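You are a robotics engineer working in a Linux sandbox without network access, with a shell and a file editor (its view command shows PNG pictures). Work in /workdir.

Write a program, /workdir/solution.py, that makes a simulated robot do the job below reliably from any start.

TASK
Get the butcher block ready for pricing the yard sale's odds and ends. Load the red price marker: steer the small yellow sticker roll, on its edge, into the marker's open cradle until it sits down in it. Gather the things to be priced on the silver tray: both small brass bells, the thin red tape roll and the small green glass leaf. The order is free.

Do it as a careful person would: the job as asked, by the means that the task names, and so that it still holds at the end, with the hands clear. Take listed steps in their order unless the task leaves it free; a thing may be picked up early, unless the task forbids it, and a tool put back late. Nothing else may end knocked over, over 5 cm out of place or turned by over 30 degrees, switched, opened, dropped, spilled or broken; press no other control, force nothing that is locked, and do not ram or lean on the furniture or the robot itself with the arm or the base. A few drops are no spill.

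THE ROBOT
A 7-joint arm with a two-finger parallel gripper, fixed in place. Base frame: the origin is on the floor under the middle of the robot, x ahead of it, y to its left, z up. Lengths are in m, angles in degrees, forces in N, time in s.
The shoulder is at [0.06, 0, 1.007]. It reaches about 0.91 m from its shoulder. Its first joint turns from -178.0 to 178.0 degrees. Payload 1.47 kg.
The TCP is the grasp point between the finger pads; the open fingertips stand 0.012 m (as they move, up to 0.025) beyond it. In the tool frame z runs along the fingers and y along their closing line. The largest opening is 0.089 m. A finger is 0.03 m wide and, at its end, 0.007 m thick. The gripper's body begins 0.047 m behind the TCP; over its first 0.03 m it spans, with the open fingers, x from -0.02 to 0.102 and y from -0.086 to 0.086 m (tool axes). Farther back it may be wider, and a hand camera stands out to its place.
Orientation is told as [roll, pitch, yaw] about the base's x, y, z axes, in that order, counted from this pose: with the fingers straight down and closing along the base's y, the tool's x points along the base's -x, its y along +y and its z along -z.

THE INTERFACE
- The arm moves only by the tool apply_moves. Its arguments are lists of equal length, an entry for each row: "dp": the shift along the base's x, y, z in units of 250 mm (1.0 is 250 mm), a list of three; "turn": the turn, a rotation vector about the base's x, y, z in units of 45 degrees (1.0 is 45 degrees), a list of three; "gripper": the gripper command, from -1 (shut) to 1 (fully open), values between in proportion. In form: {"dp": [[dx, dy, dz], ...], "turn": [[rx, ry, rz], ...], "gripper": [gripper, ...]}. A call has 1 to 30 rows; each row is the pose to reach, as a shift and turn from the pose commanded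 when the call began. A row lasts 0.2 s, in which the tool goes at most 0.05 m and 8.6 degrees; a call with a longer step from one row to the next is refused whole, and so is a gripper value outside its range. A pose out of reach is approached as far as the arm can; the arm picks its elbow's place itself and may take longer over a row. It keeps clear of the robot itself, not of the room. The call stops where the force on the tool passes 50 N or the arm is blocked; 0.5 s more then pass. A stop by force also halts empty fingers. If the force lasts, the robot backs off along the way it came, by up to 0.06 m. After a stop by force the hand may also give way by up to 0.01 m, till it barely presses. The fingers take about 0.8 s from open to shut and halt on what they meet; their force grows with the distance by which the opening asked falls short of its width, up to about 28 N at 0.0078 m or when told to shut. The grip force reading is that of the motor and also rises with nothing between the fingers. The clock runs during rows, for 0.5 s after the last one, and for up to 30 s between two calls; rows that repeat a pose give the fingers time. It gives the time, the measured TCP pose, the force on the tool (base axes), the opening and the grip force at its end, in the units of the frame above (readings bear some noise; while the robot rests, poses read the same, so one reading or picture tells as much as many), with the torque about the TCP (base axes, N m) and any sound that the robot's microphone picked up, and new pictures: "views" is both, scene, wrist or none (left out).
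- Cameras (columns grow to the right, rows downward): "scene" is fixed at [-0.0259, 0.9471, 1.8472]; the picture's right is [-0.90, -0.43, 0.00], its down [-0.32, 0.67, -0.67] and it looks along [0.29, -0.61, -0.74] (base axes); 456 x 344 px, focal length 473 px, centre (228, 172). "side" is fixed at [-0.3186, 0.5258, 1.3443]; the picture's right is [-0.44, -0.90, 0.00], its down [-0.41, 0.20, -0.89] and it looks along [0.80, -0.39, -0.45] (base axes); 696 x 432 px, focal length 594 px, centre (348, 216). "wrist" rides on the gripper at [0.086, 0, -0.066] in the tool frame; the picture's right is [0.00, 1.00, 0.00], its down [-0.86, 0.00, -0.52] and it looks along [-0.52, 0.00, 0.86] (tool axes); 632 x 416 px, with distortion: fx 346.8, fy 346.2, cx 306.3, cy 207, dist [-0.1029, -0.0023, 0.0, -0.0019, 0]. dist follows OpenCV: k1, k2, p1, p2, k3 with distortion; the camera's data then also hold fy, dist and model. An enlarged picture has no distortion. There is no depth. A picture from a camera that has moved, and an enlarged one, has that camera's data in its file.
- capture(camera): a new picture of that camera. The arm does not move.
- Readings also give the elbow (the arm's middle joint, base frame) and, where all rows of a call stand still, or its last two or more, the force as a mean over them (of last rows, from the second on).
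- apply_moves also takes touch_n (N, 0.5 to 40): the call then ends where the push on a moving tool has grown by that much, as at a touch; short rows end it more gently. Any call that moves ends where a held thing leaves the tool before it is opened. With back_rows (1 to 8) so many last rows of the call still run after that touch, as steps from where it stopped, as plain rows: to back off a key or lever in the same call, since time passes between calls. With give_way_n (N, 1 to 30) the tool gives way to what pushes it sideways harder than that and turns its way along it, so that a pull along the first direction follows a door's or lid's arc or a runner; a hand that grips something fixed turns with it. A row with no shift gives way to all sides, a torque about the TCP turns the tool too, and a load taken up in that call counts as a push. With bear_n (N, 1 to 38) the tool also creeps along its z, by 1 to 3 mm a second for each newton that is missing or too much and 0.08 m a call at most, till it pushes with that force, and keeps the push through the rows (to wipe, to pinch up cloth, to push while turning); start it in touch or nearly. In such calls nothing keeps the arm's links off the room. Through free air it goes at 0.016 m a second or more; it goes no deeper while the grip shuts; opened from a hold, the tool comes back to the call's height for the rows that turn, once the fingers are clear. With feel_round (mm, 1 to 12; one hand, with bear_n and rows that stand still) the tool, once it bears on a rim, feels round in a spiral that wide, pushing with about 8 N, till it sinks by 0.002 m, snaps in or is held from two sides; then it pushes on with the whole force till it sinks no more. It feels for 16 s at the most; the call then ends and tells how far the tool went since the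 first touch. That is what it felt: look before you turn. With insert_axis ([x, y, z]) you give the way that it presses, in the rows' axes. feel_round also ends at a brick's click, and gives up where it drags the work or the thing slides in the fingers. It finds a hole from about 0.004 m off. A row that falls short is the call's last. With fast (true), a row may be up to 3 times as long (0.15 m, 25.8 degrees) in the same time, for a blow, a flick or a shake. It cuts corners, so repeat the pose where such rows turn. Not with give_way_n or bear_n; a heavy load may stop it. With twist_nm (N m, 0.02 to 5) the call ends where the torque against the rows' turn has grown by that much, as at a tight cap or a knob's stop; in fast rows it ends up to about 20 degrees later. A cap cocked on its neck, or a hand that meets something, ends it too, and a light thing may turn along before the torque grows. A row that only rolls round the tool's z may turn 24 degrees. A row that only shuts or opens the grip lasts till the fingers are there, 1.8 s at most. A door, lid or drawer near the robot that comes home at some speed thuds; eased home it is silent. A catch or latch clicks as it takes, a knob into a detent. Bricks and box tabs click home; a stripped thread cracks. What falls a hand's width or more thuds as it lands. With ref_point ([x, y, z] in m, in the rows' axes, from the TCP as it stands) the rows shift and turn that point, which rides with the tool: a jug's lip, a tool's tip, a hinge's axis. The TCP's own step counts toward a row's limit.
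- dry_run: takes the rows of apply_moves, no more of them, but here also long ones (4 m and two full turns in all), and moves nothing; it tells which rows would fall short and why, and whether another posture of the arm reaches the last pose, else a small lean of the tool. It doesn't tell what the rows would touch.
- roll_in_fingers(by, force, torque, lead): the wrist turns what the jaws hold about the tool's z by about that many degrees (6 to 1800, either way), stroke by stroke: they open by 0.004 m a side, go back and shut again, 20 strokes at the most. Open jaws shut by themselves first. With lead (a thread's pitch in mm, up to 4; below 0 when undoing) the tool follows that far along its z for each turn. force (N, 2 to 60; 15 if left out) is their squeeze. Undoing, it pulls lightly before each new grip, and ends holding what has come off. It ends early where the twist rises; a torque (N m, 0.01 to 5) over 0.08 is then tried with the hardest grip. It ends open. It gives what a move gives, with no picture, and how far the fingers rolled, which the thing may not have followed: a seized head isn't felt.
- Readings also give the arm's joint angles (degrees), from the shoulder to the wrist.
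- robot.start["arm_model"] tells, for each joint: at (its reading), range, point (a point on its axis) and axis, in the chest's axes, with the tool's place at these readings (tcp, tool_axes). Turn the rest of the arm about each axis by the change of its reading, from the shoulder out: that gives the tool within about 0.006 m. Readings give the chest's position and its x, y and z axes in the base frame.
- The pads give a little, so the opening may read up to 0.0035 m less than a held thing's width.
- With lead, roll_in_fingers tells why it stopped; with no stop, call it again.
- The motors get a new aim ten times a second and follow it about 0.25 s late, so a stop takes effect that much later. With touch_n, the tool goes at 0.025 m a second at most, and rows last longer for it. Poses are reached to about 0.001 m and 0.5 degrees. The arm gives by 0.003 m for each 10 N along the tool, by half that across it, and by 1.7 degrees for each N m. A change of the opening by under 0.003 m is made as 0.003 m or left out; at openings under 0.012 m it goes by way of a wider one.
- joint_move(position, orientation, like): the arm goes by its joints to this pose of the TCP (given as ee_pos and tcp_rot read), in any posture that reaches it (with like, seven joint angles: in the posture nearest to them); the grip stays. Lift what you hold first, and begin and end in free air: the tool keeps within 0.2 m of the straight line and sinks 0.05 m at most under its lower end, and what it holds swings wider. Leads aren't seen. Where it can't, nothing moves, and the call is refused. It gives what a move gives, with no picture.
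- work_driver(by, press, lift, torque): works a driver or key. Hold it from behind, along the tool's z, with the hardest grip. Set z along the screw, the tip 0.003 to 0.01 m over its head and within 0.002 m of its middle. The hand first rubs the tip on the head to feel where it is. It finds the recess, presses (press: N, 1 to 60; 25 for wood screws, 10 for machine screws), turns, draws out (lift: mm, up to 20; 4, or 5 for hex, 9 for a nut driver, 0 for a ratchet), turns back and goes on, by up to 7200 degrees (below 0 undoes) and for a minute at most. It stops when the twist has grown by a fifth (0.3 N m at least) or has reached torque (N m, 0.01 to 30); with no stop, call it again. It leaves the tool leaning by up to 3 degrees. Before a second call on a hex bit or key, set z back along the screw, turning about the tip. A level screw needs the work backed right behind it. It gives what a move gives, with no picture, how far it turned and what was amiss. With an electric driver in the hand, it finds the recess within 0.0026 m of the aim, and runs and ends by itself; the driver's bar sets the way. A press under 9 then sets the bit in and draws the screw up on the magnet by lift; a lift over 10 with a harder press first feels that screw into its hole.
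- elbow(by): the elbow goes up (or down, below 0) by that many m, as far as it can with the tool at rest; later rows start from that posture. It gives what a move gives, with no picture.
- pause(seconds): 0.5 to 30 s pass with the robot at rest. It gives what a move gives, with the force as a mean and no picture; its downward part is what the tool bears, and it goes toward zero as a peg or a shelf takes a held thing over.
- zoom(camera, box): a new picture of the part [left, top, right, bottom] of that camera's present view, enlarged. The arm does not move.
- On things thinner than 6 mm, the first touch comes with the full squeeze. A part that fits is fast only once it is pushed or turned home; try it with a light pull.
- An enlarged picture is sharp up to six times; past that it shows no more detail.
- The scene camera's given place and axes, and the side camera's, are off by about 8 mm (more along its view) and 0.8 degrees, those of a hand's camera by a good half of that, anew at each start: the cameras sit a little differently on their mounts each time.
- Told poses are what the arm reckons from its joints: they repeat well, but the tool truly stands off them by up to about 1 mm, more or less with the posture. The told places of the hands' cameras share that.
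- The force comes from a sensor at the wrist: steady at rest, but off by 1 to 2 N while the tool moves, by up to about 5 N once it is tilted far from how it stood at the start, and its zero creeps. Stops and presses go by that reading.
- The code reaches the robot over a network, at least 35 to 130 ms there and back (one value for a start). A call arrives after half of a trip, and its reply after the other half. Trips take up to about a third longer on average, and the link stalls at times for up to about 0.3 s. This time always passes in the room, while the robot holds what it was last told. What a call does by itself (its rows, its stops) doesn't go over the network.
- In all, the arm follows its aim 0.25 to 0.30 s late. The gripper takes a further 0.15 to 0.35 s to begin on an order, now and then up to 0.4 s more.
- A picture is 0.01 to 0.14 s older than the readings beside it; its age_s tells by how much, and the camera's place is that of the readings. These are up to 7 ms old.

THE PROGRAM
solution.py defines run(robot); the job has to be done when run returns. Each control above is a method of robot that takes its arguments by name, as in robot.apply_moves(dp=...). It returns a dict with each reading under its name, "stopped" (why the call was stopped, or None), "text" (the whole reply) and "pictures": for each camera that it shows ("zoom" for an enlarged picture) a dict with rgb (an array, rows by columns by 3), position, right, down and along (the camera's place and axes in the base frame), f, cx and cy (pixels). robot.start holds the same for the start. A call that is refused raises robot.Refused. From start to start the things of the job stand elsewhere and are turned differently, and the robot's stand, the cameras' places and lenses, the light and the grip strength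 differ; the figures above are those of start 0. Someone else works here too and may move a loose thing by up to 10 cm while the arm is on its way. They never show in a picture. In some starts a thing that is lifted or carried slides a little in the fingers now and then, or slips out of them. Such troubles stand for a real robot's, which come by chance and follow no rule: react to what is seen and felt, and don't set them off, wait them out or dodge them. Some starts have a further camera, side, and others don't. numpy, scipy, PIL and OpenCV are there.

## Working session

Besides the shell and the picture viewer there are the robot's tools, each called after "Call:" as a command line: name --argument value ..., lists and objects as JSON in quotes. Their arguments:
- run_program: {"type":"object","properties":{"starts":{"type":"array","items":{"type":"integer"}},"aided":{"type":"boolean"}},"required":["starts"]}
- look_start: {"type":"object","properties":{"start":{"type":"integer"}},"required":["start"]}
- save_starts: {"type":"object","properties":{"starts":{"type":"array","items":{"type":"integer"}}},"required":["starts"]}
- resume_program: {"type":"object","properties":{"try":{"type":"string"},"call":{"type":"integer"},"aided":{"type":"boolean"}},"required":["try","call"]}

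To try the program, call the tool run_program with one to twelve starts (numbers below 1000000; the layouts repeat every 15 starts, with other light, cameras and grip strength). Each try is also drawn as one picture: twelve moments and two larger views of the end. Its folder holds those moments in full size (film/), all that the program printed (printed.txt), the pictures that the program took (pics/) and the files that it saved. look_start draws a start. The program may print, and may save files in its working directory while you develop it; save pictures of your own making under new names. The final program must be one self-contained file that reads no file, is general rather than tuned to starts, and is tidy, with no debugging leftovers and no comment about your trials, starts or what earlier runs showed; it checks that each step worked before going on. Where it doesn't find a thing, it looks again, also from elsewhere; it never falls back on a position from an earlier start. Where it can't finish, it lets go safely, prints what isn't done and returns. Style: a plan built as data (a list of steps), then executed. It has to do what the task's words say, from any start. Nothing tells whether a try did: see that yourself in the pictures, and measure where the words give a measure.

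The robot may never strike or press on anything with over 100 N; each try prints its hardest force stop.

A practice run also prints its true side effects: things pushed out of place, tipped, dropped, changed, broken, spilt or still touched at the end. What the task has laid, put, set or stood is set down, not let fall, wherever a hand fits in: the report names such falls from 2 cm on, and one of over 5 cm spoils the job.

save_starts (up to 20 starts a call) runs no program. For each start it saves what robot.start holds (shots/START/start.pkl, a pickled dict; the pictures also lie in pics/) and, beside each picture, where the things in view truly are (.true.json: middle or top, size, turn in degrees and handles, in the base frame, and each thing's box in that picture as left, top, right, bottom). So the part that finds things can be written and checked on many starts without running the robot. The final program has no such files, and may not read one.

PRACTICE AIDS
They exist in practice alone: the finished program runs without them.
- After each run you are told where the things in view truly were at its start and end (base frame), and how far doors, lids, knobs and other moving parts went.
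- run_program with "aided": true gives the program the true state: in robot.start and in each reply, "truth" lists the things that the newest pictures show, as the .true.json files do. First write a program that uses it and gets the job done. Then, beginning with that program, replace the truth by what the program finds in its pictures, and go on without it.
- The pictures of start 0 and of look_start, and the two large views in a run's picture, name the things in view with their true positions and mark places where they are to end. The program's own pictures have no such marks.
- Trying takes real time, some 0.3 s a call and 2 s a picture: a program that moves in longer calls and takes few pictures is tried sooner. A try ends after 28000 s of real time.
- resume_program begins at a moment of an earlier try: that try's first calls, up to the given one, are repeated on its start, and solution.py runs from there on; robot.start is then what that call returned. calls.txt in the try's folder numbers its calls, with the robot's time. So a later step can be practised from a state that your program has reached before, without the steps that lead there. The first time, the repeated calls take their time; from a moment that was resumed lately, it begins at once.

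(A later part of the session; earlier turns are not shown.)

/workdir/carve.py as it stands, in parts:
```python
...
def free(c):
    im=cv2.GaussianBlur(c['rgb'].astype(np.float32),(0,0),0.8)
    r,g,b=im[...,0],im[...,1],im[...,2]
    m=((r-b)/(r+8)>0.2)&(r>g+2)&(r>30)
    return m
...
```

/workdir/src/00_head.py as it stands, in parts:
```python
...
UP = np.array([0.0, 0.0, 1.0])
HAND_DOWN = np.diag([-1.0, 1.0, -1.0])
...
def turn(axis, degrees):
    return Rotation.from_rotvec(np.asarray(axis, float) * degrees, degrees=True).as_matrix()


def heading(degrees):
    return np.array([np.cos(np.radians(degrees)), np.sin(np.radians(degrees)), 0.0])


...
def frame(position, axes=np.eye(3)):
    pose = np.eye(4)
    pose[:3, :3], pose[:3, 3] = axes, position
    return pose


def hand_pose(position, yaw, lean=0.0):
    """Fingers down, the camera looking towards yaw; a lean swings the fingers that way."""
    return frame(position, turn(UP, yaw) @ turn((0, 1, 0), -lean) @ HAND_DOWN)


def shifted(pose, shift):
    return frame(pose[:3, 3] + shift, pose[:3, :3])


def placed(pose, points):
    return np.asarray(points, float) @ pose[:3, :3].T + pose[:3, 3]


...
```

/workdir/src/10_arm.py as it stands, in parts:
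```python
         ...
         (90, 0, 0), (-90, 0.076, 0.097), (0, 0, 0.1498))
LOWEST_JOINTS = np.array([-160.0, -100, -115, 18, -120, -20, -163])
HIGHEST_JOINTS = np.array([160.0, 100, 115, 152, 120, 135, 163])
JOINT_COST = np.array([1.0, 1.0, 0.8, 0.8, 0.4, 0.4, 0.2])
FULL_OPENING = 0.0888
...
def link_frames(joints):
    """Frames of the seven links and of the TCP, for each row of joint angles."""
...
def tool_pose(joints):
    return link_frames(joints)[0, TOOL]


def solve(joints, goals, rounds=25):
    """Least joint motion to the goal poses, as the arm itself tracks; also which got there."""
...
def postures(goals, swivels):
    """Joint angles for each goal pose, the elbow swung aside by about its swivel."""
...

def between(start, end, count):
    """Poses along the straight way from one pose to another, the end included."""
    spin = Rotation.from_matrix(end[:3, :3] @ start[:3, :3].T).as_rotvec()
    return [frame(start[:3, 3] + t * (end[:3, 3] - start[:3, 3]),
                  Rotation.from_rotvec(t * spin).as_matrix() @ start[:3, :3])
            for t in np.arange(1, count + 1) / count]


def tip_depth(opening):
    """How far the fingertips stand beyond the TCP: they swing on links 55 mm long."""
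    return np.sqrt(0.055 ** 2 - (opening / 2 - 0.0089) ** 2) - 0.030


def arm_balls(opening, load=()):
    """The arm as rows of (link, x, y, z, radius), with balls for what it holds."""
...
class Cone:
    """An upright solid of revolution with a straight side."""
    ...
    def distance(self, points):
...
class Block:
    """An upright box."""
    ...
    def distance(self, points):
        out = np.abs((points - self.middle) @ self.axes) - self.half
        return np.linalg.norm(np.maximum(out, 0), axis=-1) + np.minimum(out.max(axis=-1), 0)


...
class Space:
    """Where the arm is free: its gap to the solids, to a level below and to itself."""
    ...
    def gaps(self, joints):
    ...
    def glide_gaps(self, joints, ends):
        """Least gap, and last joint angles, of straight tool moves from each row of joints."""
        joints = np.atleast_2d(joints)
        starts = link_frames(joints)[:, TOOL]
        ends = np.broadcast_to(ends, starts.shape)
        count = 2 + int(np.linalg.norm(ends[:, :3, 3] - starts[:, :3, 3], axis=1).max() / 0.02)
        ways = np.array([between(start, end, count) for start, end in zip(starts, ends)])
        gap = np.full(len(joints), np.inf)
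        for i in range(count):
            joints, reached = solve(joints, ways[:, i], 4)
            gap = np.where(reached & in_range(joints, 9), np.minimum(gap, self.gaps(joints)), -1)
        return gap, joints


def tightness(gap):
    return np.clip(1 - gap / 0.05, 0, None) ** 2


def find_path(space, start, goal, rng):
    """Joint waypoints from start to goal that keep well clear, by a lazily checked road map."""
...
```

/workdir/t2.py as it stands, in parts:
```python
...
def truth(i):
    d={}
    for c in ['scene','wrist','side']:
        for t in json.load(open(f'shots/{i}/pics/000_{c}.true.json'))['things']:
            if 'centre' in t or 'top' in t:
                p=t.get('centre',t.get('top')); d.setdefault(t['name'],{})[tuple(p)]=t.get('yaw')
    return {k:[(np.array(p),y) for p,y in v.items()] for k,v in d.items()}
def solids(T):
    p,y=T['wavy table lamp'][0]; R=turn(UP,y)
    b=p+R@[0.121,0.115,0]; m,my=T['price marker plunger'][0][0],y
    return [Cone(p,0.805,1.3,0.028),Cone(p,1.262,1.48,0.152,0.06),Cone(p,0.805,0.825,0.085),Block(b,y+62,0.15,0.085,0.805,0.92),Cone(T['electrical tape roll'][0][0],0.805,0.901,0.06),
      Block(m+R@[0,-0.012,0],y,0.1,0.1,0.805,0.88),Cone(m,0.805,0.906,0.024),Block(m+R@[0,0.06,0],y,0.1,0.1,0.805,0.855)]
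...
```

```bash
cd /workdir; sed -i 's/LOWEST_JOINTS = np.array(\[-160.0, -100, -115, 18,/LOWEST_JOINTS = np.array([-160.0, -100, -115, 36,/' src/10_arm.py; cat > t3.py <<'E'
from t2 import *
def why(sp,q):
    fr=link_frames(q)[0,sp.links]; P=(fr[:,:3,:3]@sp.balls[:,:3,None])[...,0]+fr[:,:3,3]
    D=np.array([s.distance(P)-sp.balls[:,3]-sp.allowance for s in sp.solids]); i,j=np.unravel_index(D.argmin(),D.shape)
    return 'solid %d link %d %s gap %.3f'%(i,sp.links[j],sp.balls[j],D.min())
if __name__=='__main__':
  for i in range(15):
    s=pickle.load(open(f'shots/{i}/start.pkl','rb')); T=truth(i); S=solids(T); q=np.array(s['joint angles'])
    print('== start',i,why(Space(S,0.84,arm_balls(0.0888)),q))
    for name,p,z,w in [('bell',T['small brass bell'][0][0],0.83,0.055),('bell',T['small brass bell'][1][0],0.83,0.055),('leaf',T['leaf suncatcher'][0][0],0.83,0.08),('roll',T['price sticker roll'][0][0],0.865,0.055)]:
        o=''
        for leans in [[0],[-10,10],[-20,20],[-30,30]]:
            G=np.array([hand_pose([p[0],p[1],z],yaw,lean) for yaw in range(0,360,15) for lean in leans for sw in range(5)]); sw=np.tile([-60,-30,0,30,60.],len(G)//5)
            H=G.copy(); H[:,:3,3]-=0.06*H[:,:3,2]
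            J,ok=postures(H,sw); free=Space(S,0.7,arm_balls(w))
            if not ok.any(): o+=' none '; continue
            J,G,H=J[ok],G[ok],H[ok]; g1,E=free.glide_gaps(J,G); g=np.minimum(free.gaps(J),g1); k=g.argmax()
            o+=' %.3f'%g[k]
            if leans==[0]: w0=why(free,J[k] if g[k]<g1[k] else E[k])+str(np.round(J[k]))
        print('  ',name,p[:2],o,w0 if o[1]!='n' else '')
E
python3 t3.py
```

```text
== start 0 solid 1 link 5 [0.076 0.05  0.    0.044] gap 0.011
   bell [0.514 0.438]  0.014 0.019 0.033 0.038 solid 1 link 3 [ 0.077 -0.085  0.068  0.048] gap 0.032[ 67.  40. -33.  80.  22.  67. 107.]
   bell [0.65  0.115]  0.012 0.019 0.033 0.023 solid 0 link 5 [0.    0.    0.02  0.044] gap 0.012[-29.  42.  54.  88. -36.  68. 107.]
   leaf [ 0.725 -0.065]  0.080 0.109 0.112 0.111 solid 1 link 3 [ 0.077 -0.19   0.     0.048] gap 0.080[-24.  49.  33.  64. -25.  74.  -9.]
   roll [0.39 0.26]  0.032 0.041 0.038 0.023 solid 1 link 5 [ 0.076 -0.003  0.     0.044] gap 0.032[ -15.  -11.   52.  131.   10.   56. -135.]
== start 1 solid 1 link 5 [0.076 0.075 0.    0.044] gap 0.034
   bell [0.533 0.381]  0.012 0.019 0.022 0.030 solid 1 link 3 [ 0.077 -0.085  0.068  0.048] gap 0.012[ 64.  35. -33.  88.  20.  64.  -3.]
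   bell [0.65  0.115]  0.012 0.019 0.033 0.023 solid 0 link 5 [0.    0.    0.02  0.044] gap 0.012[-29.  42.  54.  88. -36.  68. 107.]
   leaf [ 0.725 -0.065]  0.080 0.109 0.112 0.111 solid 1 link 3 [ 0.077 -0.19   0.     0.048] gap 0.080[-24.  49.  33.  64. -25.  74.  -9.]
   roll [0.39 0.26]  0.032 0.041 0.038 0.023 solid 1 link 5 [ 0.076 -0.003  0.     0.044] gap 0.032[ -15.  -11.   52.  131.   10.   56. -135.]
== start 2 solid 1 link 5 [0.076 0.05  0.    0.044] gap -0.024
   bell [0.697 0.421]  none  none  0.030 0.038 
   bell [0.65  0.065]  0.006 0.019 0.028 0.023 solid 0 link 5 [0.    0.    0.02  0.044] gap 0.006[-35.  41.  55.  91. -35.  67. 132.]
   leaf [ 0.725 -0.115]  0.068 0.098 0.112 0.108 solid 1 link 3 [ 0.077 -0.152  0.     0.048] gap 0.068[-27.  51.  32.  61. -25.  75. -14.]
   roll [0.39 0.21]  0.032 0.041 0.028 0.023 solid 1 link 5 [ 0.076 -0.003  0.     0.044] gap 0.032[  4. -14.  27. 137.   8.  55.  11.]
== start 3 solid 1 link 5 [0.076 0.05  0.    0.044] gap 0.090
   bell [0.569 0.458]  0.026 0.040 0.039 0.039 solid 3 link 7 [ 0.087 -0.005 -0.073  0.026] gap 0.038[ 58.  54. -32.  55.  26.  77. 106.]
   bell [0.7   0.165]  0.005 0.035 0.017 0.011 solid 0 link 5 [0.    0.    0.02  0.044] gap 0.005[ -5.  47.  33.  67. -25.  72.  -4.]
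   leaf [ 0.775 -0.015]  none  0.098 0.112 0.111 
   roll [0.44 0.31]  0.032 0.041 0.038 0.027 solid 1 link 5 [ 0.076 -0.003  0.     0.044] gap 0.032[105.  18. -71. 116.  19.  60.  10.]
== start 4 solid 1 link 4 [0.    0.05  0.    0.044] gap 0.125
   bell [0.534 0.452]  0.016 0.032 0.028 0.038 solid 1 link 3 [ 0.077 -0.085  0.068  0.048] gap 0.020[ 64.  46. -33.  70.  24.  71.  17.]
   bell [0.65  0.165]  0.004 0.019 0.033 0.023 solid 1 link 3 [ 0.077 -0.19   0.     0.048] gap 0.004[ -9.  36.  33.  86. -21.  65.  -2.]
   leaf [ 0.725 -0.015]  0.093 0.113 0.112 0.111 solid 1 link 3 [ 0.077 -0.19   0.     0.048] gap 0.093[-20.  48.  33.  65. -25.  73.  -5.]
   roll [0.39 0.31]  0.018 0.041 0.038 0.027 solid 1 link 4 [ 0.     0.048 -0.07   0.046] gap 0.018[-21.  -1.  64. 125.   1.  56.  12.]
== start 5 solid 1 link 5 [0.076 0.1   0.    0.044] gap 0.042
   bell [0.666 0.437]  none  0.003 0.011 0.015 
   bell [0.65  0.115]  0.012 0.019 0.033 0.023 solid 0 link 5 [0.    0.    0.02  0.044] gap 0.012[-29.  42.  54.  88. -36.  68. 107.]
   leaf [ 0.725 -0.065]  0.080 0.109 0.112 0.111 solid 1 link 3 [ 0.077 -0.19   0.     0.048] gap 0.080[-24.  49.  33.  64. -25.  74.  -9.]
   roll [0.39 0.26]  0.032 0.041 0.038 0.023 solid 1 link 5 [ 0.076 -0.003  0.     0.044] gap 0.032[ -15.  -11.   52.  131.   10.   56. -135.]
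== start 6 solid 1 link 5 [0.076 0.075 0.    0.044] gap 0.010
   bell [ 0.746 -0.341]  none  none  0.024 0.013 
   bell [ 0.415 -0.25 ]  0.012 0.027 0.033 0.031 solid 1 link 3 [ 0.077 -0.152  0.     0.048] gap 0.013[ -5.  -1. -30. 132.  -1.  49. 115.]
   leaf [ 0.235 -0.325]  0.086 0.106 0.112 0.111 solid 4 link 1 [0.    0.    0.085 0.052] gap 0.086[-90. -15.  28. 144.   9.  49. -24.]
   roll [0.56 0.01]  -0.011 -0.003 0.023 0.027 solid 1 link 4 [ 0.     0.03  -0.098  0.046] gap -0.011[ 65.  21. -70. 113.  23.  61. -30.]
== start 7 solid 1 link 5 [0.076 0.075 0.    0.044] gap 0.030
   bell [0.55  0.471]  0.019 0.029 0.033 0.038 solid 1 link 3 [ 0.077 -0.085  0.068  0.048] gap 0.019[  61.   52.  -32.   58.   26.   76. -162.]
   bell [0.65  0.115]  0.012 0.019 0.033 0.023 solid 0 link 5 [0.    0.    0.02  0.044] gap 0.012[-29.  42.  54.  88. -36.  68. 107.]
   leaf [ 0.725 -0.065]  0.080 0.109 0.112 0.111 solid 1 link 3 [ 0.077 -0.19   0.     0.048] gap 0.080[-24.  49.  33.  64. -25.  74.  -9.]
   roll [0.39 0.26]  0.032 0.041 0.038 0.023 solid 1 link 5 [ 0.076 -0.003  0.     0.044] gap 0.032[ -15.  -11.   52.  131.   10.   56. -135.]
== start 8 solid 1 link 5 [0.076 0.075 0.    0.044] gap 0.015
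   bell [0.585 0.431]  0.014 0.030 0.039 0.039 solid 1 link 3 [ 0.077 -0.085  0.068  0.048] gap 0.014[ 56.  52. -32.  58.  26.  76.  13.]
   bell [0.65  0.065]  0.006 0.019 0.028 0.023 solid 0 link 5 [0.    0.    0.02  0.044] gap 0.006[-35.  41.  55.  91. -35.  67. 132.]
   leaf [ 0.725 -0.115]  0.068 0.098 0.112 0.108 solid 1 link 3 [ 0.077 -0.152  0.     0.048] gap 0.068[-27.  51.  32.  61. -25.  75. -14.]
   roll [0.39 0.21]  0.032 0.041 0.028 0.023 solid 1 link 5 [ 0.076 -0.003  0.     0.044] gap 0.032[  4. -14.  27. 137.   8.  55.  11.]
== start 9 solid 1 link 7 [-0.045  0.    -0.099  0.026] gap 0.157
   bell [0.653 0.425]  none  -0.007 0.007 0.006 
   bell [0.65  0.115]  0.012 0.019 0.033 0.023 solid 0 link 5 [0.    0.    0.02  0.044] gap 0.012[-29.  42.  54.  88. -36.  68. 107.]
   leaf [ 0.725 -0.065]  0.080 0.109 0.112 0.111 solid 1 link 3 [ 0.077 -0.19   0.     0.048] gap 0.080[-24.  49.  33.  64. -25.  74.  -9.]
   roll [0.39 0.26]  0.032 0.041 0.038 0.023 solid 1 link 5 [ 0.076 -0.003  0.     0.044] gap 0.032[ -15.  -11.   52.  131.   10.   56. -135.]
== start 10 solid 1 link 7 [-0.045  0.    -0.088  0.026] gap 0.004
   bell [0.588 0.415]  0.009 0.029 0.037 0.039 solid 1 link 3 [ 0.077 -0.085  0.068  0.048] gap 0.009[ 56.  50. -32.  62.  25.  74.  12.]
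   bell [0.65  0.065]  0.006 0.019 0.028 0.023 solid 0 link 5 [0.    0.    0.02  0.044] gap 0.006[-35.  41.  55.  91. -35.  67. 132.]
   leaf [ 0.725 -0.115]  0.068 0.098 0.112 0.108 solid 1 link 3 [ 0.077 -0.152  0.     0.048] gap 0.068[-27.  51.  32.  61. -25.  75. -14.]
   roll [0.39 0.21]  0.032 0.041 0.028 0.023 solid 1 link 5 [ 0.076 -0.003  0.     0.044] gap 0.032[  4. -14.  27. 137.   8.  55.  11.]
== start 11 solid 1 link 7 [-0.045  0.    -0.11   0.026] gap 0.022
   bell [0.641 0.414]  none  0.041 0.040 0.039 
   bell [0.7   0.065]  -0.005 0.028 0.017 0.011 solid 0 link 5 [0.    0.    0.02  0.044] gap -0.005[-16.  43.  33.  75. -23.  69. -12.]
   leaf [ 0.775 -0.115]  none  0.103 0.112 0.111 
   roll [0.44 0.21]  0.032 0.041 0.038 0.023 solid 1 link 5 [ 0.076 -0.003  0.     0.044] gap 0.032[  -1.   -4.   29.  129.    3.   55. -138.]
== start 12 solid 1 link 5 [0.076 0.075 0.    0.044] gap 0.016
   bell [0.531 0.358]  0.019 0.021 0.023 0.038 solid 1 link 3 [ 0.077 -0.085  0.068  0.048] gap 0.020[  64.   31.  -34.   93.   19.   62. -155.]
   bell [0.65  0.065]  0.006 0.019 0.028 0.023 solid 0 link 5 [0.    0.    0.02  0.044] gap 0.006[-35.  41.  55.  91. -35.  67. 132.]
   leaf [ 0.725 -0.115]  0.068 0.098 0.112 0.108 solid 1 link 3 [ 0.077 -0.152  0.     0.048] gap 0.068[-27.  51.  32.  61. -25.  75. -14.]
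   roll [0.39 0.21]  0.032 0.041 0.028 0.023 solid 1 link 5 [ 0.076 -0.003  0.     0.044] gap 0.032[  4. -14.  27. 137.   8.  55.  11.]
== start 13 solid 1 link 7 [ 0.     0.068 -0.062  0.019] gap 0.126
   bell [0.563 0.441]  0.023 0.040 0.039 0.039 solid 3 link 7 [ 0.087 -0.005 -0.073  0.026] gap 0.059[ 60.  49. -32.  64.  25.  74. 105.]
   bell [0.7   0.115]  -0.000 0.034 0.017 0.011 solid 0 link 5 [0.    0.    0.02  0.044] gap -0.000[-11.  44.  33.  72. -24.  70.  -8.]
   leaf [ 0.775 -0.065]  none  0.104 0.112 0.111 
   roll [0.44 0.26]  0.030 0.041 0.038 0.027 solid 1 link 4 [ 0.     0.049 -0.045  0.044] gap 0.030[100.   2. -66. 123.   2.  56.   3.]
== start 14 solid 1 link 5 [0.076 0.1   0.    0.044] gap 0.097
   bell [0.723 0.444]  none  none  -0.005 -0.004 
   bell [0.7   0.115]  -0.000 0.034 0.017 0.011 solid 0 link 5 [0.    0.    0.02  0.044] gap -0.000[-11.  44.  33.  72. -24.  70.  -8.]
   leaf [ 0.775 -0.065]  none  0.104 0.112 0.111 
   roll [0.44 0.26]  0.030 0.041 0.038 0.027 solid 1 link 4 [ 0.     0.049 -0.045  0.044] gap 0.030[100.   2. -66. 123.   2.  56.   3.]
```

```bash
cd /workdir; python3 - <<'E'
s=open('src/10_arm.py').read()
a=s.index('def between('); b=s.index('def tip_depth')
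s=s[:a]+'''def part_way(start, end, share):
    """The poses that share of the straight way from start to end."""
    spin = Rotation.from_matrix(end[..., :3, :3] @ np.swapaxes(start[..., :3, :3], -1, -2))
    poses = start + share * (end - start)
    poses[..., :3, :3] = Rotation.from_rotvec(share * spin.as_rotvec()).as_matrix() @ start[..., :3, :3]
    return poses


'''+s[b:]
s=s.replace('''        ends = np.broadcast_to(ends, starts.shape)
        count = 2 + int(np.linalg.norm(ends[:, :3, 3] - starts[:, :3, 3], axis=1).max() / 0.02)
        ways = np.array([between(start, end, count) for start, end in zip(starts, ends)])
''','''        count = 1 + int(np.abs((ends - starts)[:, :3] * [0.12, 0.12, 0.12, 1]).max() / 0.025)
''').replace('''        for i in range(count):
            joints, reached = solve(joints, ways[:, i], 4)
''','''        for i in range(count):
            joints, reached = solve(joints, part_way(starts, ends, (i + 1) / count), 5)
''')
open('src/10_arm.py','w').write(s)
E
cat > src/20_drive.py <<'E'
# ---------------------------------------------------------------- driving the arm

class Arm:
    """The robot's controls, with the newest readings."""

    def __init__(self, robot):
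        self.robot, self.command = robot, 1.0
        self.note(robot.start)

    def note(self, reply):
        self.reply = reply
        self.joints = np.array(reply["joint angles"])
        self.opening, self.force = reply["opening"], np.array(reply["force"])
        axes = Rotation.from_euler("xyz", reply["tcp_rot"], degrees=True).as_matrix()
        self.pose = frame(reply["ee_pos"], axes @ HAND_DOWN)
        return reply["stopped"]

    def glide(self, end, step=0.03, **options):
        """Move the tool in a straight line; returns why it was stopped, if it was."""
        shift = end[:3, 3] - self.pose[:3, 3]
        spin = Rotation.from_matrix(end[:3, :3] @ self.pose[:3, :3].T).as_rotvec(degrees=True)
        count = int(np.clip(np.ceil(max(np.linalg.norm(shift) / step, np.linalg.norm(spin) / 6)), 1, 30))
        shares = np.arange(1, count + 1)[:, None] / count
        return self.note(self.robot.apply_moves(
            dp=(shares * shift / 0.25).tolist(), turn=(shares * spin / 45).tolist(),
            gripper=[self.command] * count, **options))

    def grip(self, opening):
        self.command = float(np.clip(2 * opening / FULL_OPENING - 1, -1, 1))
        return self.note(self.robot.apply_moves(dp=[[0, 0, 0]] * 2, turn=[[0, 0, 0]] * 2,
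                                                gripper=[self.command] * 2))

    def hop(self, joints):
        pose = tool_pose(joints)
        angles = Rotation.from_matrix(pose[:3, :3] @ HAND_DOWN).as_euler("xyz", degrees=True)
        return self.note(self.robot.joint_move(position=pose[:3, 3].tolist(),
                                               orientation=angles.tolist(), like=joints.tolist()))


E
cat > dev_common.py <<'E'
import pickle,time
np.set_printoptions(precision=4,suppress=True,linewidth=200)
class Spy:
    def __init__(s,robot):
        s._r=robot; s.start=robot.start; s.Refused=robot.Refused; s.log=[('start',{},robot.start)]; s.t=time.time()
    def __getattr__(s,n):
        f=getattr(s._r,n)
        def g(**k):
            try: r=f(**k)
            except s.Refused as e:
                print('   REFUSED',n,e,k); s.log.append(('refused',k,{})); raise
            s.log.append((n,k,r))
            if 'ee_pos' in r:
                x=''
                if n=='joint_move': x='dev %.1f'%np.linalg.norm(np.array(r['joint angles'])-k['like'])
                extra=[l for l in r['text'].split('\n') if l.split(':')[0] not in ('t','ee_pos','tcp_rot','force','ft_torque','opening','grasp_force','joint angles','elbow','chest position','chest axes','truth') and not l.startswith('joints allow')]
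                print('   #%d %s t%.1f'%(len(s.log)-1,n[:5],r['t']),r['ee_pos'],r['tcp_rot'],'F',r['force'],'w',r['opening'],r['grasp_force'],[round(a) for a in r['joint angles']],x,r['stopped'] or '',' | '.join(extra)[:200])
            return r
        return g
    def save(s):
        import copy
        out=[]
        for n,k,r in s.log:
            out.append((n,k,r))
        pickle.dump(out,open('log.pkl','wb')); print('real time %.0f'%(time.time()-s.t))
E
cat > dev1.py <<'E'
def run(robot):
    spy=Spy(robot)
    try: work(spy)
    finally: spy.save()
def work(robot):
    arm=Arm(robot); rng=np.random.default_rng(0)
    T={}
    for t in robot.start['truth']:
        T.setdefault(t['name'],[]).append((np.array(t.get('centre',t.get('top'))),t.get('yaw')))
    p,y=T['wavy table lamp'][0]; R=turn(UP,y)
    b=p+R@[0.121,0.115,0]; m=T['price marker plunger'][0][0]
    stack=Cone(T['electrical tape roll'][0][0],0.805,0.901,0.06)
    S=[Cone(p,0.805,1.3,0.028),Cone(p,1.262,1.48,0.152,0.06),Cone(p,0.805,0.825,0.085),Block(b,y+62,0.15,0.085,0.805,0.92),
      Block(m+R@[0,-0.012,0],y,0.1,0.1,0.805,0.88),Cone(m,0.805,0.906,0.024)]
    S2=S+[stack,Block(m+R@[0,0.06,0],y,0.1,0.1,0.805,0.855),Cone(T['price sticker roll'][0][0],0.805,0.863,0.035)]
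    def travel(q,load=()):
        sp=Space(S2,0.84,arm_balls(arm.opening,load)); path=find_path(sp,arm.joints,q,rng)
        for w in path:
            a=arm.joints.copy(); n=1+int(np.linalg.norm((w-a)*JOINT_COST)/40)
            for k in range(n): arm.hop(a+(w-a)*(k+1)/n)
    def reach(G,back=0.08,load=(),extra=0):
        G=np.repeat(np.array(G),5,0); sw=np.tile([-60,-30,0,30,60.],len(G)//5); extra=np.repeat(np.broadcast_to(extra,len(G)//5),5)
        H=G.copy(); H[:,:3,3]-=back*H[:,:3,2]
        J,ok=postures(H,sw); J,G,H,extra=J[ok],G[ok],H[ok],extra[ok]
        g=np.minimum(Space(S2,0.82,arm_balls(arm.opening,load)).gaps(J),Space(S,0.7,arm_balls(arm.opening,load)).glide_gaps(J,G)[0])
        k=np.argmin(np.linalg.norm((J-arm.joints)*JOINT_COST,axis=1)+400*tightness(g)+extra); print('reach gap',g[k],J[k])
        travel(J[k],load); arm.glide(H[k]); return G[k],H[k]
    def pics(p=None):
        c=robot.capture(camera='wrist')['pictures']['wrist']
        robot.zoom(camera='wrist',box=[306-110,180-72,306+110,180+72])
    def zoom_at(cam,p,size):
        c=robot.start['pictures'][cam]; d=np.array(p)-c['position']; z=d@c['along']; u=c['cx']+c['f']*(d@c['right'])/z; v=c['cy']+c['f']*(d@c['down'])/z; h=size*c['f']/z
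        try: robot.zoom(camera=cam,box=[int(max(0,u-1.4*h)),int(max(0,v-h)),int(u+1.4*h),int(v+h)])
        except robot.Refused: pass
    def both(p,size=0.05): zoom_at('scene',p,size); zoom_at('side',p,size)
    zoom_at('side',arm.pose[:3,3]+[0,0,0.06],0.1)
    arm.glide(shifted(arm.pose,[-0.08,-0.03,0]))
    for w in [0.075,0.06,0.045,0.03,0.015,0.0,0.06]: arm.grip(w); print(w,arm.command,arm.opening)
    tray,ty=T['silver tray'][0]; TR=frame([tray[0],tray[1],0],turn(UP,ty))
    def place(slot,held,leans,load):
        G=[frame(placed(TR,slot),turn(UP,a))@held for a in range(0,360,20)]
        G,H=reach(G,0.07,load); pics()
        arm.glide(shifted(G,[0,0,0.012]),touch_n=3); print('down',arm.glide(shifted(G,[0,0,-0.006]),step=0.0015,touch_n=2), 'dz',arm.pose[2,3]-G[2,3])
        arm.grip(arm.opening+0.014); arm.glide(H); pics()
    # roll
    p,y=T['price sticker roll'][0]; arm.grip(0.05)
    G,H=reach([hand_pose([p[0],p[1],0.848+tip_depth(0.03)],y+s,0) for s in (-90,90)]); pics()
    arm.glide(G,touch_n=3); arm.grip(0); both(p); arm.glide(H); pics()
    c,cy=T['price marker cradle'][0]
    G,H=reach([hand_pose([c[0],c[1],0.848+0.025+tip_depth(0.03)],cy+s,0) for s in (-90,90)],0.05); pics(); both(c)
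    arm.glide(shifted(G,[0,0,-0.03]),step=0.003,touch_n=3); both(c); arm.grip(0.045); arm.glide(shifted(H,[0,0,0.02])); pics(); both(c)
    # tape
    p,y=T['electrical tape roll'][0]; arm.grip(0.035)
    G,H=reach([hand_pose(np.r_[p[:2],0.892+tip_depth(0.02)]+0.038*heading(a+s),a,0) for a in range(0,360,20) for s in (-90,90)]); pics()
    arm.glide(G,touch_n=3); arm.grip(0); both(p); held=np.linalg.inv(frame([p[0],p[1],0.889]))@arm.pose; arm.glide(shifted(G,[0,0,0.05])); pics()
    place([-0.048,0,0.807],held,0,[(*(np.linalg.inv(held)[:3,3]),0.03)])
    # bells
    for (p,y),slot,lean in zip(T['small brass bell'],[[0.025,0.04,0.807],[0.075,0.04,0.807]],[0,-20]):
        arm.grip(0.05)
        off=tip_depth(0.03)
        G=[]
        for a in range(0,360,15):
            g=hand_pose([0,0,0],a,lean); low=placed(g,[np.sign(lean)*0.015,0,off]); mid=placed(g,[np.sign(lean)*0.006,0,off]); G.append(shifted(g,np.r_[p[:2]-mid[:2],0.8065-low[2]]))
        G,H=reach(G,0.07); pics()
        arm.glide(G,touch_n=3); arm.grip(0); both(p); held=np.linalg.inv(frame([p[0],p[1],0.805]))@arm.pose; arm.glide(H); pics()
        place(slot,held,0,[(0,0,0.01,0.02)])
    # leaf
    p,y=T['leaf suncatcher'][0]; arm.grip(0.075)
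    G,H=reach([hand_pose([p[0],p[1],0.811+tip_depth(0.045)],y+s,0) for s in (0,180)]); pics()
    arm.glide(G,touch_n=3); pics(); arm.grip(0); pics(); held=np.linalg.inv(frame([p[0],p[1],0.81]))@arm.pose; arm.glide(H); pics()
    place([0.052,-0.03,0.807],held,0,[(0,0,0.01,0.02)])
    robot.capture(camera='scene'); both(tray,0.1)
E
cat src/00_head.py src/10_arm.py src/20_drive.py dev_common.py dev1.py > solution.py; python3 -c "import solution"
```

```text
(no output)
```

Call:
run_program --starts '[0]' --aided true

```text
start 0: the program ran to its end; ended at 194 s after 167 calls; force stops 0; side effects: none; picture: runs/005_start0/film.png
truly, at the start (base frame, m): price sticker roll middle [0.39, 0.26, 0.833], turned 0.0 degrees; price marker cradle top [0.28, 0.229, 0.854], turned 0.0 degrees; electrical tape roll middle [0.347, 0.001, 0.895], turned 0.0 degrees; silver tray middle [0.36, 0.41, 0.811], turned 0.0 degrees; small brass bell middle [0.514, 0.438, 0.819], turned 42.0 degrees; small brass bell middle [0.65, 0.115, 0.819], turned 14.0 degrees; leaf suncatcher middle [0.725, -0.065, 0.812], turned 30.0 degrees; packing tape roll middle [0.345, 0.006, 0.865], turned 40.0 degrees; wavy table lamp middle [0.528, 0.176, 1.14], turned 0.0 degrees; masking tape roll middle [0.343, 0.004, 0.823], turned 0.0 degrees; price marker plunger middle [0.28, 0.16, 0.901], slid to -0.0 (shut 0.0, open 0.014); price marker middle [0.28, 0.172, 0.842], turned 0.0 degrees; hanging rod middle [0.55, 0.078, 0.809], turned 3.0 degrees; bird suncatcher middle [0.597, 0.007, 0.812], turned 20.0 degrees; price dial middle [0.22, 0.18, 0.847], turned to 0.0 degrees (shut 0.0, open 140.0); stained glass panel middle [0.575, -0.008, 0.807], turned -4.0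 degrees
truly, at the end (base frame, m): price sticker roll middle [0.281, 0.229, 0.882], turned 0.0 degrees; price marker cradle top [0.28, 0.229, 0.854], turned 0.0 degrees; electrical tape roll middle [0.312, 0.409, 0.816], turned 100.0 degrees; silver tray middle [0.36, 0.41, 0.811], turned 0.0 degrees; small brass bell middle [0.386, 0.45, 0.824], turned 62.0 degrees; small brass bell middle [0.437, 0.452, 0.824], turned -87.0 degrees; leaf suncatcher middle [0.74, -0.082, 0.81], turned 41.0 degrees; price marker middle [0.28, 0.172, 0.842], turned 0.0 degrees; price marker plunger middle [0.28, 0.16, 0.901], slid to -0.0 (shut 0.0, open 0.014); clock box middle [0.649, 0.291, 0.862], turned 62.0 degrees; price dial middle [0.22, 0.18, 0.847], turned to 0.0 degrees (shut 0.0, open 140.0); butcher block table middle [0.52, 0.207, 0.402], turned 0.0 degrees; wavy table lamp middle [0.528, 0.176, 1.14], turned 0.0 degrees; hanging rod middle [0.557, 0.088, 0.809], turned 2.0 degrees; packing tape roll middle [0.345, 0.006, 0.865], turned 40.0 degrees; masking tape roll middle [0.343, 0.004, 0.823], turned 0.0 degrees
truly, parts that move: price marker plunger slides from 0 (shut) to 14 (open) mm: -0 at the start, -0 to -0 on the way, -0 at the end; price dial turns from 0 (shut) to 140 (open) degrees: 0 at the start, 0 to 0 on the way, 0 at the end
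[3.0, -5.0, -144.6] F [0.5, 1.0, -0.1] w 0.0 22.9 [-16, 23, 13, 93, -11, 67, -35] dev 1.0  
   #147 joint t171.4 [0.4985, -0.1101, 0.9425] [-0.1, -1.1, -148.6] F [0.8, 0.8, -0.6] w 0.0 22.3 [-13, -1, -1, 122, -1, 60, -45] dev 4.1  
   #148 joint t172.7 [0.4612, 0.0085, 0.9268] [1.3, -3.2, -105.6] F [0.5, 0.7, -0.1] w 0.0 23.0 [2, -10, 1, 135, -4, 55, -69] dev 0.4  
   #149 joint t174.1 [0.3969, 0.0962, 0.9043] [0.0, -6.2, -62.5] F [0.3, 0.6, -0.3] w 0.0 22.4 [16, -19, 3, 148, -7, 51, -94] dev 0.3  
   #150 joint t175.4 [0.3978, 0.207, 0.9206] [1.3, 1.2, -66.2] F [1.7, 1.1, 0.2] w 0.0 22.8 [41, -12, -10, 138, -1, 52, -82] dev 1.2  
   #151 joint t176.7 [0.3731, 0.3135, 0.9337] [0.0, 5.8, -70.7] F [0.8, 0.9, 0.1] w 0.0 22.2 [65, -5, -22, 128, 4, 54, -69] dev 3.8  
   #152 joint t178.6 [0.3751, 0.3623, 0.9171] [-1.7, 3.5, -68.3] F [0.5, 0.8, -0.4] w 0.0 22.6 [74, 6, -27, 120, 8, 56, -69] dev 5.5  
   #153 joint t179.8 [0.3697, 0.4159, 0.908] [-0.1, -0.9, -64.8] F [0.1, 0.6, -0.6] w 0.0 22.7 [87, 16, -37, 111, 10, 58, -69] dev 6.4  
   #154 joint t181.3 [0.4249, 0.3734, 0.9116] [0.0, 0.3, -43.3] F [0.7, 0.4, -0.2] w 0.0 22.8 [96, 22, -56, 110, 21, 60, -106] dev 7.5  
   #155 joint t182.6 [0.4111, 0.3789, 0.9048] [0.3, -0.2, -29.6] F [0.5, 0.5, 0.0] w 0.0 22.3 [102, 23, -60, 112, 23, 58, -119] dev 7.9  
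   #156 apply t184.3 [0.411, 0.3797, 0.9038] [0.3, -0.2, -30.2] F [0.4, 0.8, 0.1] w 0.0 22.7 [102, 23, -60, 112, 23, 58, -119]   
   #159 apply t187.5 [0.4113, 0.3797, 0.8473] [0.2, -0.2, -29.8] F [0.4, 0.9, -0.2] w 0.0 22.4 [96, 28, -54, 114, 28, 52, -123]   
   #160 apply t190.4 [0.4113, 0.3796, 0.8337] [0.2, -0.2, -29.8] F [0.6, 0.6, -0.4] w 0.0 22.2 [96, 30, -53, 115, 31, 50, -124]  stopped in row 11: the force on the tool changed by as much as was asked; the commanded pose now lies on the row's line, as far along as the tool got stopped in row 11: the force on the tool changed by as much as was asked; the commanded pose now lies on the row's line, as far along as the tool got
down stopped in row 11: the force on the tool changed by as much as was asked; the commanded pose now lies on the row's line, as far along as the tool got dz -0.0008000000000000229
   #161 apply t191.9 [0.4113, 0.3798, 0.8346] [0.2, -0.2, -29.8] F [2.0, 0.8, 2.3] w 0.0136 0.0 [96, 30, -54, 115, 31, 50, -124]   mean force: [1.33, 1.0, 1.17]
   #162 apply t193.1 [0.4104, 0.3792, 0.9032] [0.1, -0.2, -30.2] F [0.6, 0.4, -0.5] w 0.0141 0.0 [101, 23, -60, 112, 23, 58, -119]   
real time 576
```

```bash
cd /workdir; sed -e 's/stopped in row \([0-9]*\): the force on the tool changed by as much as was asked; the commanded pose now lies on the row.s line, as far along as the tool got/TOUCH\1/g' runs/005_start0/printed.txt | grep -v " joint " | cut -c1-170; grep " joint " runs/005_start0/printed.txt | sed 's/.*dev//' | tr '\n' ' '; ls runs/005_start0/pics | grep png | tr '\n' ' '
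```

```text
   #2 apply t1.4 [0.3115, -0.0264, 1.0653] [0.0, -0.1, 0.0] F [0.1, 0.4, -0.3] w 0.0888 0.0 [71, -71, -37, 134, -36, 108, -136]   
   #3 apply t3.1 [0.3119, -0.0263, 1.0654] [-0.1, 0.0, 0.0] F [0.3, 0.5, 0.1] w 0.0749 0.1 [71, -70, -37, 134, -36, 108, -136]   mean force: [0.31, 0.56, 0.04]
0.075 0.689189189189189 0.0749
   #4 apply t4.5 [0.3119, -0.0263, 1.0654] [-0.1, 0.0, 0.0] F [0.3, 0.6, -0.1] w 0.06 0.1 [71, -70, -37, 134, -36, 108, -136]   mean force: [0.28, 0.52, 0.04]
0.06 0.3513513513513513 0.06
   #5 apply t6.0 [0.3119, -0.0263, 1.0654] [-0.1, 0.0, 0.0] F [0.3, 0.5, 0.1] w 0.0448 0.0 [71, -70, -37, 134, -36, 108, -136]   mean force: [0.28, 0.51, 0.06]
0.045 0.013513513513513375 0.0448
   #6 apply t7.5 [0.3119, -0.0263, 1.0654] [-0.1, 0.0, 0.0] F [0.2, 0.5, 0.0] w 0.0301 0.2 [71, -70, -37, 134, -36, 108, -136]   mean force: [0.29, 0.51, 0.04]
0.03 -0.32432432432432434 0.0301
   #7 apply t8.9 [0.3119, -0.0263, 1.0654] [-0.1, 0.0, 0.0] F [0.4, 0.5, 0.0] w 0.0147 0.1 [71, -70, -37, 134, -36, 108, -136]   mean force: [0.32, 0.55, 0.06]
0.015 -0.6621621621621622 0.0147
   #8 apply t10.4 [0.3119, -0.0263, 1.0654] [-0.1, 0.0, 0.0] F [0.2, 0.4, 0.0] w 0.0 22.1 [71, -70, -37, 134, -36, 108, -136]   mean force: [0.31, 0.55, 0.01]
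0.0 -1.0 0.0
   #9 apply t12.3 [0.3119, -0.0263, 1.0654] [-0.1, 0.0, 0.0] F [0.3, 0.5, 0.0] w 0.0605 0.1 [71, -70, -37, 134, -36, 108, -136]   mean force: [0.29, 0.54, 0.0]
0.06 0.3513513513513513 0.0605
   #10 apply t13.8 [0.3119, -0.0263, 1.0654] [-0.1, 0.0, 0.0] F [0.3, 0.4, 0.0] w 0.0504 0.1 [71, -70, -37, 134, -36, 108, -136]   mean force: [0.28, 0.56, 0.02]
reach gap 0.0038203550471214605 [ 38.2317  -8.4168   0.002  128.5767   0.0003  59.8402 -51.7665]
   #15 apply t20.7 [0.3894, 0.2604, 0.9523] [0.3, 0.1, -90.0] F [0.5, 0.1, -0.4] w 0.0504 0.0 [38, -9, 1, 129, 0, 59, -52]   
   #18 apply t24.9 [0.3898, 0.2604, 0.8731] [-0.2, -0.1, -90.0] F [0.4, 0.5, -0.2] w 0.0504 0.2 [37, -2, 1, 135, 0, 46, -52]   
   #19 apply t26.5 [0.3898, 0.2604, 0.8732] [-0.1, -0.1, -90.0] F [0.4, 0.5, -0.1] w 0.0301 28.1 [37, -2, 1, 135, 0, 46, -52]   mean force: [0.28, 0.54, -0.05]
   #22 apply t28.0 [0.39, 0.2594, 0.9527] [-0.2, -0.2, -90.0] F [0.5, 0.6, -0.6] w 0.0301 28.3 [37, -8, 1, 128, 0, 60, -52]   
reach gap 0.014999936440416431 [ 46.1415 -29.1319   0.0062 147.4141   0.0034  61.7177 -43.8547]
   #26 apply t30.6 [0.2799, 0.2293, 0.9482] [0.3, 0.1, -90.0] F [0.6, 0.7, -1.0] w 0.0301 27.7 [47, -29, 0, 148, 0, 62, -44]   
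   #31 apply t33.9 [0.2807, 0.2288, 0.9226] [0.2, 0.0, -90.0] F [0.1, 0.2, 0.4] w 0.0301 27.7 [46, -27, 0, 150, 0, 57, -44]  TOUCH11 TOUCH11
   #34 apply t35.8 [0.2807, 0.2288, 0.9226] [0.2, 0.0, -90.0] F [0.2, 0.4, -0.3] w 0.0448 0.0 [46, -27, 0, 150, 0, 57, -44]   mean force: [0.23, 0.38, -0.29]
   #35 apply t36.9 [0.2795, 0.2285, 0.9676] [0.0, 0.0, -90.0] F [0.5, 0.6, -0.5] w 0.0448 0.0 [46, -30, 0, 145, 0, 65, -44]   
   #40 apply t38.8 [0.2795, 0.2285, 0.9677] [-0.1, -0.1, -90.0] F [0.4, 0.6, -0.7] w 0.0347 0.0 [46, -30, 0, 145, 0, 66, -44]   mean force: [0.5, 0.55, -0.6]
reach gap 0.03825859347782472 [ 39.2019 -48.3    -24.4516 147.3027 -18.3579  78.8923 -13.9698]
   #43 apply t42.4 [0.3226, 0.0302, 0.9972] [0.1, 0.3, -140.0] F [0.4, 0.3, -0.7] w 0.0347 0.0 [37, -48, -23, 148, -17, 78, -15]   
   #46 apply t46.6 [0.3227, 0.0301, 0.9169] [0.1, 0.2, -140.0] F [0.8, 0.4, -0.4] w 0.0347 0.1 [35, -45, -27, 159, -21, 64, -15]   
   #47 apply t48.0 [0.3226, 0.0301, 0.9168] [0.0, 0.2, -140.0] F [0.8, 0.5, -0.5] w 0.0157 28.0 [35, -45, -27, 159, -21, 64, -15]   mean force: [0.72, 0.47, -0.44]
   #50 apply t49.4 [0.3225, 0.0304, 0.9676] [0.0, -0.1, -139.9] F [0.3, 0.5, -0.9] w 0.0157 28.0 [37, -47, -24, 152, -18, 74, -15]   
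reach gap 0.026999573536045013 [ 59.035   -0.5767  -0.0059 128.4258   0.2502  52.1197 -81.1244]
   #55 apply t56.0 [0.2881, 0.3814, 0.9051] [0.3, 0.2, -40.1] F [0.5, 0.5, -0.7] w 0.0157 27.8 [58, -1, 0, 129, 0, 52, -81]   
   #58 apply t59.3 [0.2867, 0.3808, 0.8461] [-0.1, 0.1, -39.9] F [0.7, 0.8, -0.8] w 0.0157 27.9 [58, 5, 1, 132, 0, 42, -81]   
   #59 apply t61.5 [0.2873, 0.3814, 0.8374] [0.0, 0.1, -39.9] F [0.7, 0.2, -0.1] w 0.0157 27.6 [58, 6, 1, 133, 0, 41, -81]  TOUCH8 TOUCH8
down TOUCH8 dz 0.0026000000000000467
   #60 apply t63.2 [0.2874, 0.3809, 0.8374] [0.0, 0.1, -39.9] F [0.4, 0.3, -0.7] w 0.0296 0.0 [58, 6, 1, 133, 0, 41, -81]   mean force: [0.51, 0.27, -0.57]
   #61 apply t64.5 [0.2879, 0.3809, 0.9052] [0.1, 0.1, -39.9] F [0.5, 0.4, 0.0] w 0.0296 0.1 [57, -1, 2, 128, 0, 52, -81]   
   #64 apply t66.6 [0.2879, 0.3807, 0.905] [0.0, 0.1, -39.9] F [0.4, 0.3, -0.2] w 0.0496 0.1 [57, -1, 2, 128, 0, 52, -81]   mean force: [0.38, 0.3, -0.11]
reach gap 0.014218885295161203 [ 67.1168  39.2391 -33.1955  78.5726  21.842   68.5687 -73.0884]
   #67 apply t71.8 [0.513, 0.4389, 0.9005] [0.4, 0.1, -75.0] F [0.0, 0.7, -0.6] w 0.0496 0.0 [65, 38, -30, 79, 19, 67, -72]   
   #70 apply t75.5 [0.5146, 0.4373, 0.8315] [-0.1, 0.0, -75.0] F [0.3, 0.6, -0.2] w 0.0496 0.0 [64, 42, -27, 83, 21, 59, -73]   
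   #71 apply t77.2 [0.5146, 0.4373, 0.8315] [-0.1, 0.0, -75.0] F [0.2, 0.4, -0.3] w 0.0291 28.0 [64, 42, -27, 83, 21, 59, -73]   mean force: [0.16, 0.46, -0.28]
   #74 apply t78.7 [0.5133, 0.4381, 0.9005] [-0.1, 0.0, -75.0] F [0.3, 0.4, -1.1] w 0.0291 28.2 [65, 38, -29, 79, 19, 68, -72]   
reach gap 0.028280442281938725 [ 54.0495  19.632    0.0027 102.2179   0.0373  58.2447 -70.9676]
   #78 apply t81.4 [0.3866, 0.4495, 0.9035] [-0.2, 0.2, -55.0] F [0.7, 0.6, -0.9] w 0.0291 28.3 [52, 20, 2, 102, 0, 58, -71]   
   #81 apply t84.6 [0.3858, 0.4494, 0.8456] [-0.2, 0.2, -55.0] F [0.2, 0.8, -0.8] w 0.0291 27.5 [52, 24, 2, 106, -1, 50, -70]   
   #82 apply t87.1 [0.3862, 0.4498, 0.8366] [-0.2, 0.2, -55.0] F [0.5, 0.8, -0.1] w 0.0291 27.8 [52, 25, 2, 106, -1, 49, -70]  TOUCH9 TOUCH9
down TOUCH9 dz 0.0030999999999999917
   #83 apply t88.8 [0.3862, 0.4499, 0.8366] [-0.3, -0.3, -55.0] F [0.6, 0.8, -0.2] w 0.0429 0.1 [52, 25, 2, 106, -2, 49, -70]   mean force: [0.58, 0.77, -0.21]
   #84 apply t90.0 [0.3853, 0.4492, 0.9035] [0.1, 0.1, -55.0] F [0.4, 1.0, -0.4] w 0.0429 0.0 [51, 19, 3, 103, -1, 58, -70]   
   #87 apply t91.6 [0.3855, 0.4492, 0.9037] [0.1, 0.1, -55.0] F [0.4, 0.9, -0.5] w 0.0499 0.0 [51, 19, 3, 103, -1, 58, -70]   mean force: [0.43, 0.92, -0.43]
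reach gap 0.028221506123278225 [  -9.3279   56.1457   32.7145   48.1095  -13.0018   95.8128 -135.6578]
   #97 apply t107.1 [0.6726, 0.1014, 0.9005] [0.2, 20.3, -30.0] F [0.9, 0.6, -0.5] w 0.0499 0.0 [-8, 56, 30, 48, -10, 96, -137]   
   #100 apply t110.9 [0.654, 0.1126, 0.8393] [-0.2, 19.9, -30.2] F [0.5, 0.9, 0.0] w 0.0499 0.1 [-13, 53, 32, 66, -12, 82, -135]  TOUCH3 TOUCH3
   #101 apply t112.6 [0.6546, 0.1128, 0.8414] [-0.3, 19.7, -29.8] F [0.2, 0.3, 3.1] w 0.0237 27.6 [-12, 53, 32, 65, -12, 83, -135]   mean force: [0.5, 0.46, 1.84]
   #104 apply t114.3 [0.6719, 0.1015, 0.8984] [0.2, 20.0, -30.1] F [1.0, 0.4, -1.0] w 0.0237 27.7 [-10, 55, 32, 50, -12, 94, -136]   
reach gap 0.03101299545941298 [ 49.991    8.7588   0.0617 123.4215   0.7235  28.1224  -0.7806]
   #116 apply t131.9 [0.4173, 0.427, 0.9101] [-0.4, 19.7, -129.9] F [0.4, 0.1, -0.6] w 0.0221 27.5 [47, 9, 3, 123, 0, 28, 0]   
   #119 apply t136.1 [0.4314, 0.4473, 0.8547] [-0.3, 19.6, -129.9] F [0.7, 0.8, -0.8] w 0.0221 27.5 [48, 18, 3, 120, -1, 22, 1]   
   #120 apply t137.9 [0.4318, 0.4466, 0.849] [-0.3, 19.7, -129.9] F [0.5, 0.3, 0.3] w 0.0221 28.1 [48, 19, 3, 120, -1, 21, 1]  TOUCH6 TOUCH6
down TOUCH6 dz 0.005599999999999938
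   #121 apply t139.6 [0.4318, 0.4466, 0.849] [-0.3, 19.6, -129.9] F [0.5, 0.2, -0.1] w 0.0355 0.0 [48, 19, 3, 120, -1, 21, 1]   mean force: [0.52, 0.3, 0.01]
   #122 apply t141.7 [0.418, 0.4278, 0.9094] [-0.3, 20.0, -129.6] F [0.4, 0.7, -0.2] w 0.036 0.0 [46, 9, 4, 124, 0, 28, 0]   
   #125 apply t144.4 [0.4169, 0.4273, 0.9096] [-0.3, 20.0, -129.6] F [0.9, 0.5, -0.4] w 0.0749 0.1 [47, 9, 4, 124, 0, 28, 0]   mean force: [0.52, 0.79, -0.25]
reach gap 0.07034221878535937 [-23.8096  48.2264  33.072   61.0603 -24.6853  77.0232 -24.4646]
   #134 apply t158.2 [0.7252, -0.0646, 0.9143] [-0.3, 0.1, -150.0] F [0.8, 0.7, 0.0] w 0.0749 0.1 [-22, 48, 30, 61, -22, 77, -26]   
   #137 apply t162.4 [0.7246, -0.0645, 0.8344] [0.1, 0.0, -150.0] F [0.6, 1.0, -0.6] w 0.0749 0.0 [-24, 51, 30, 69, -25, 66, -23]   
   #140 apply t165.3 [0.725, -0.0641, 0.8375] [0.2, -0.2, -149.9] F [1.0, 1.2, 5.3] w 0.0 21.9 [-23, 51, 30, 68, -25, 67, -23]   mean force: [0.62, 0.88, 3.38]
   #143 apply t166.9 [0.7244, -0.0652, 0.8994] [0.1, 0.1, -150.0] F [0.7, 0.7, -0.1] w 0.0 22.9 [-23, 48, 30, 64, -23, 74, -25]  stopped in row 3: the held thing left the
reach gap 0.0332207850524872 [ 105.0188   25.7675  -64.876   111.1364   26.8965   59.9302 -121.7278]
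   #156 apply t184.3 [0.411, 0.3797, 0.9038] [0.3, -0.2, -30.2] F [0.4, 0.8, 0.1] w 0.0 22.7 [102, 23, -60, 112, 23, 58, -119]   
   #159 apply t187.5 [0.4113, 0.3797, 0.8473] [0.2, -0.2, -29.8] F [0.4, 0.9, -0.2] w 0.0 22.4 [96, 28, -54, 114, 28, 52, -123]   
   #160 apply t190.4 [0.4113, 0.3796, 0.8337] [0.2, -0.2, -29.8] F [0.6, 0.6, -0.4] w 0.0 22.2 [96, 30, -53, 115, 31, 50, -124]  TOUCH11 TOUCH11
down TOUCH11 dz -0.0008000000000000229
   #161 apply t191.9 [0.4113, 0.3798, 0.8346] [0.2, -0.2, -29.8] F [2.0, 0.8, 2.3] w 0.0136 0.0 [96, 30, -54, 115, 31, 50, -124]   mean force: [1.33, 1.0, 1.17]
   #162 apply t193.1 [0.4104, 0.3792, 0.9032] [0.1, -0.2, -30.2] F [0.6, 0.4, -0.5] w 0.0141 0.0 [101, 23, -60, 112, 23, 58, -119]   
real time 576
 1.0    2.6    2.5    1.2    0.9    2.4    3.2    3.3    0.8    0.6    5.2    2.9    0.6    0.5    1.5    20.2    0.8    0.4    1.9    0.5    4.5    1.2    0.9    0.6    3.6    0.5    1.2    1.0    7.0    3.8    23.8    2.8    1.2    1.9    3.3    1.8    2.1    5.0    1.0    4.1    0.4    0.3    1.2    3.8    5.5    6.4    7.5    7.9   000_scene.png 000_side.png 000_wrist.png 001_zoom.png 019_wrist.png 020_zoom.png 024_zoom.png 025_zoom.png 027_wrist.png 028_zoom.png 032_wrist.png 033_zoom.png 034_zoom.png 035_zoom.png 037_zoom.png 038_zoom.png 042_wrist.png 043_zoom.png 044_zoom.png 045_zoom.png 051_wrist.png 052_zoom.png 056_zoom.png 057_zoom.png 059_wrist.png 060_zoom.png 065_wrist.png 066_zoom.png 073_wrist.png 074_zoom.png 080_wrist.png 081_zoom.png 085_zoom.png 086_zoom.png 088_wrist.png 089_zoom.png 093_wrist.png 094_zoom.png 100_wrist.png 101_zoom.png 116_wrist.png 117_zoom.png 121_zoom.png 122_zoom.png 124_wrist.png 125_zoom.png 138_wrist.png 139_zoom.png 145_wrist.png 146_zoom.png 159_wrist.png 160_zoom.png 163_wrist.png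 164_zoom.png 166_wrist.png 167_zoom.png 169_wrist.png 170_zoom.png 184_wrist.png 185_zoom.png 191_wrist.png 192_zoom.png 193_scene.png 194_zoom.png 195_zoom.png 
```

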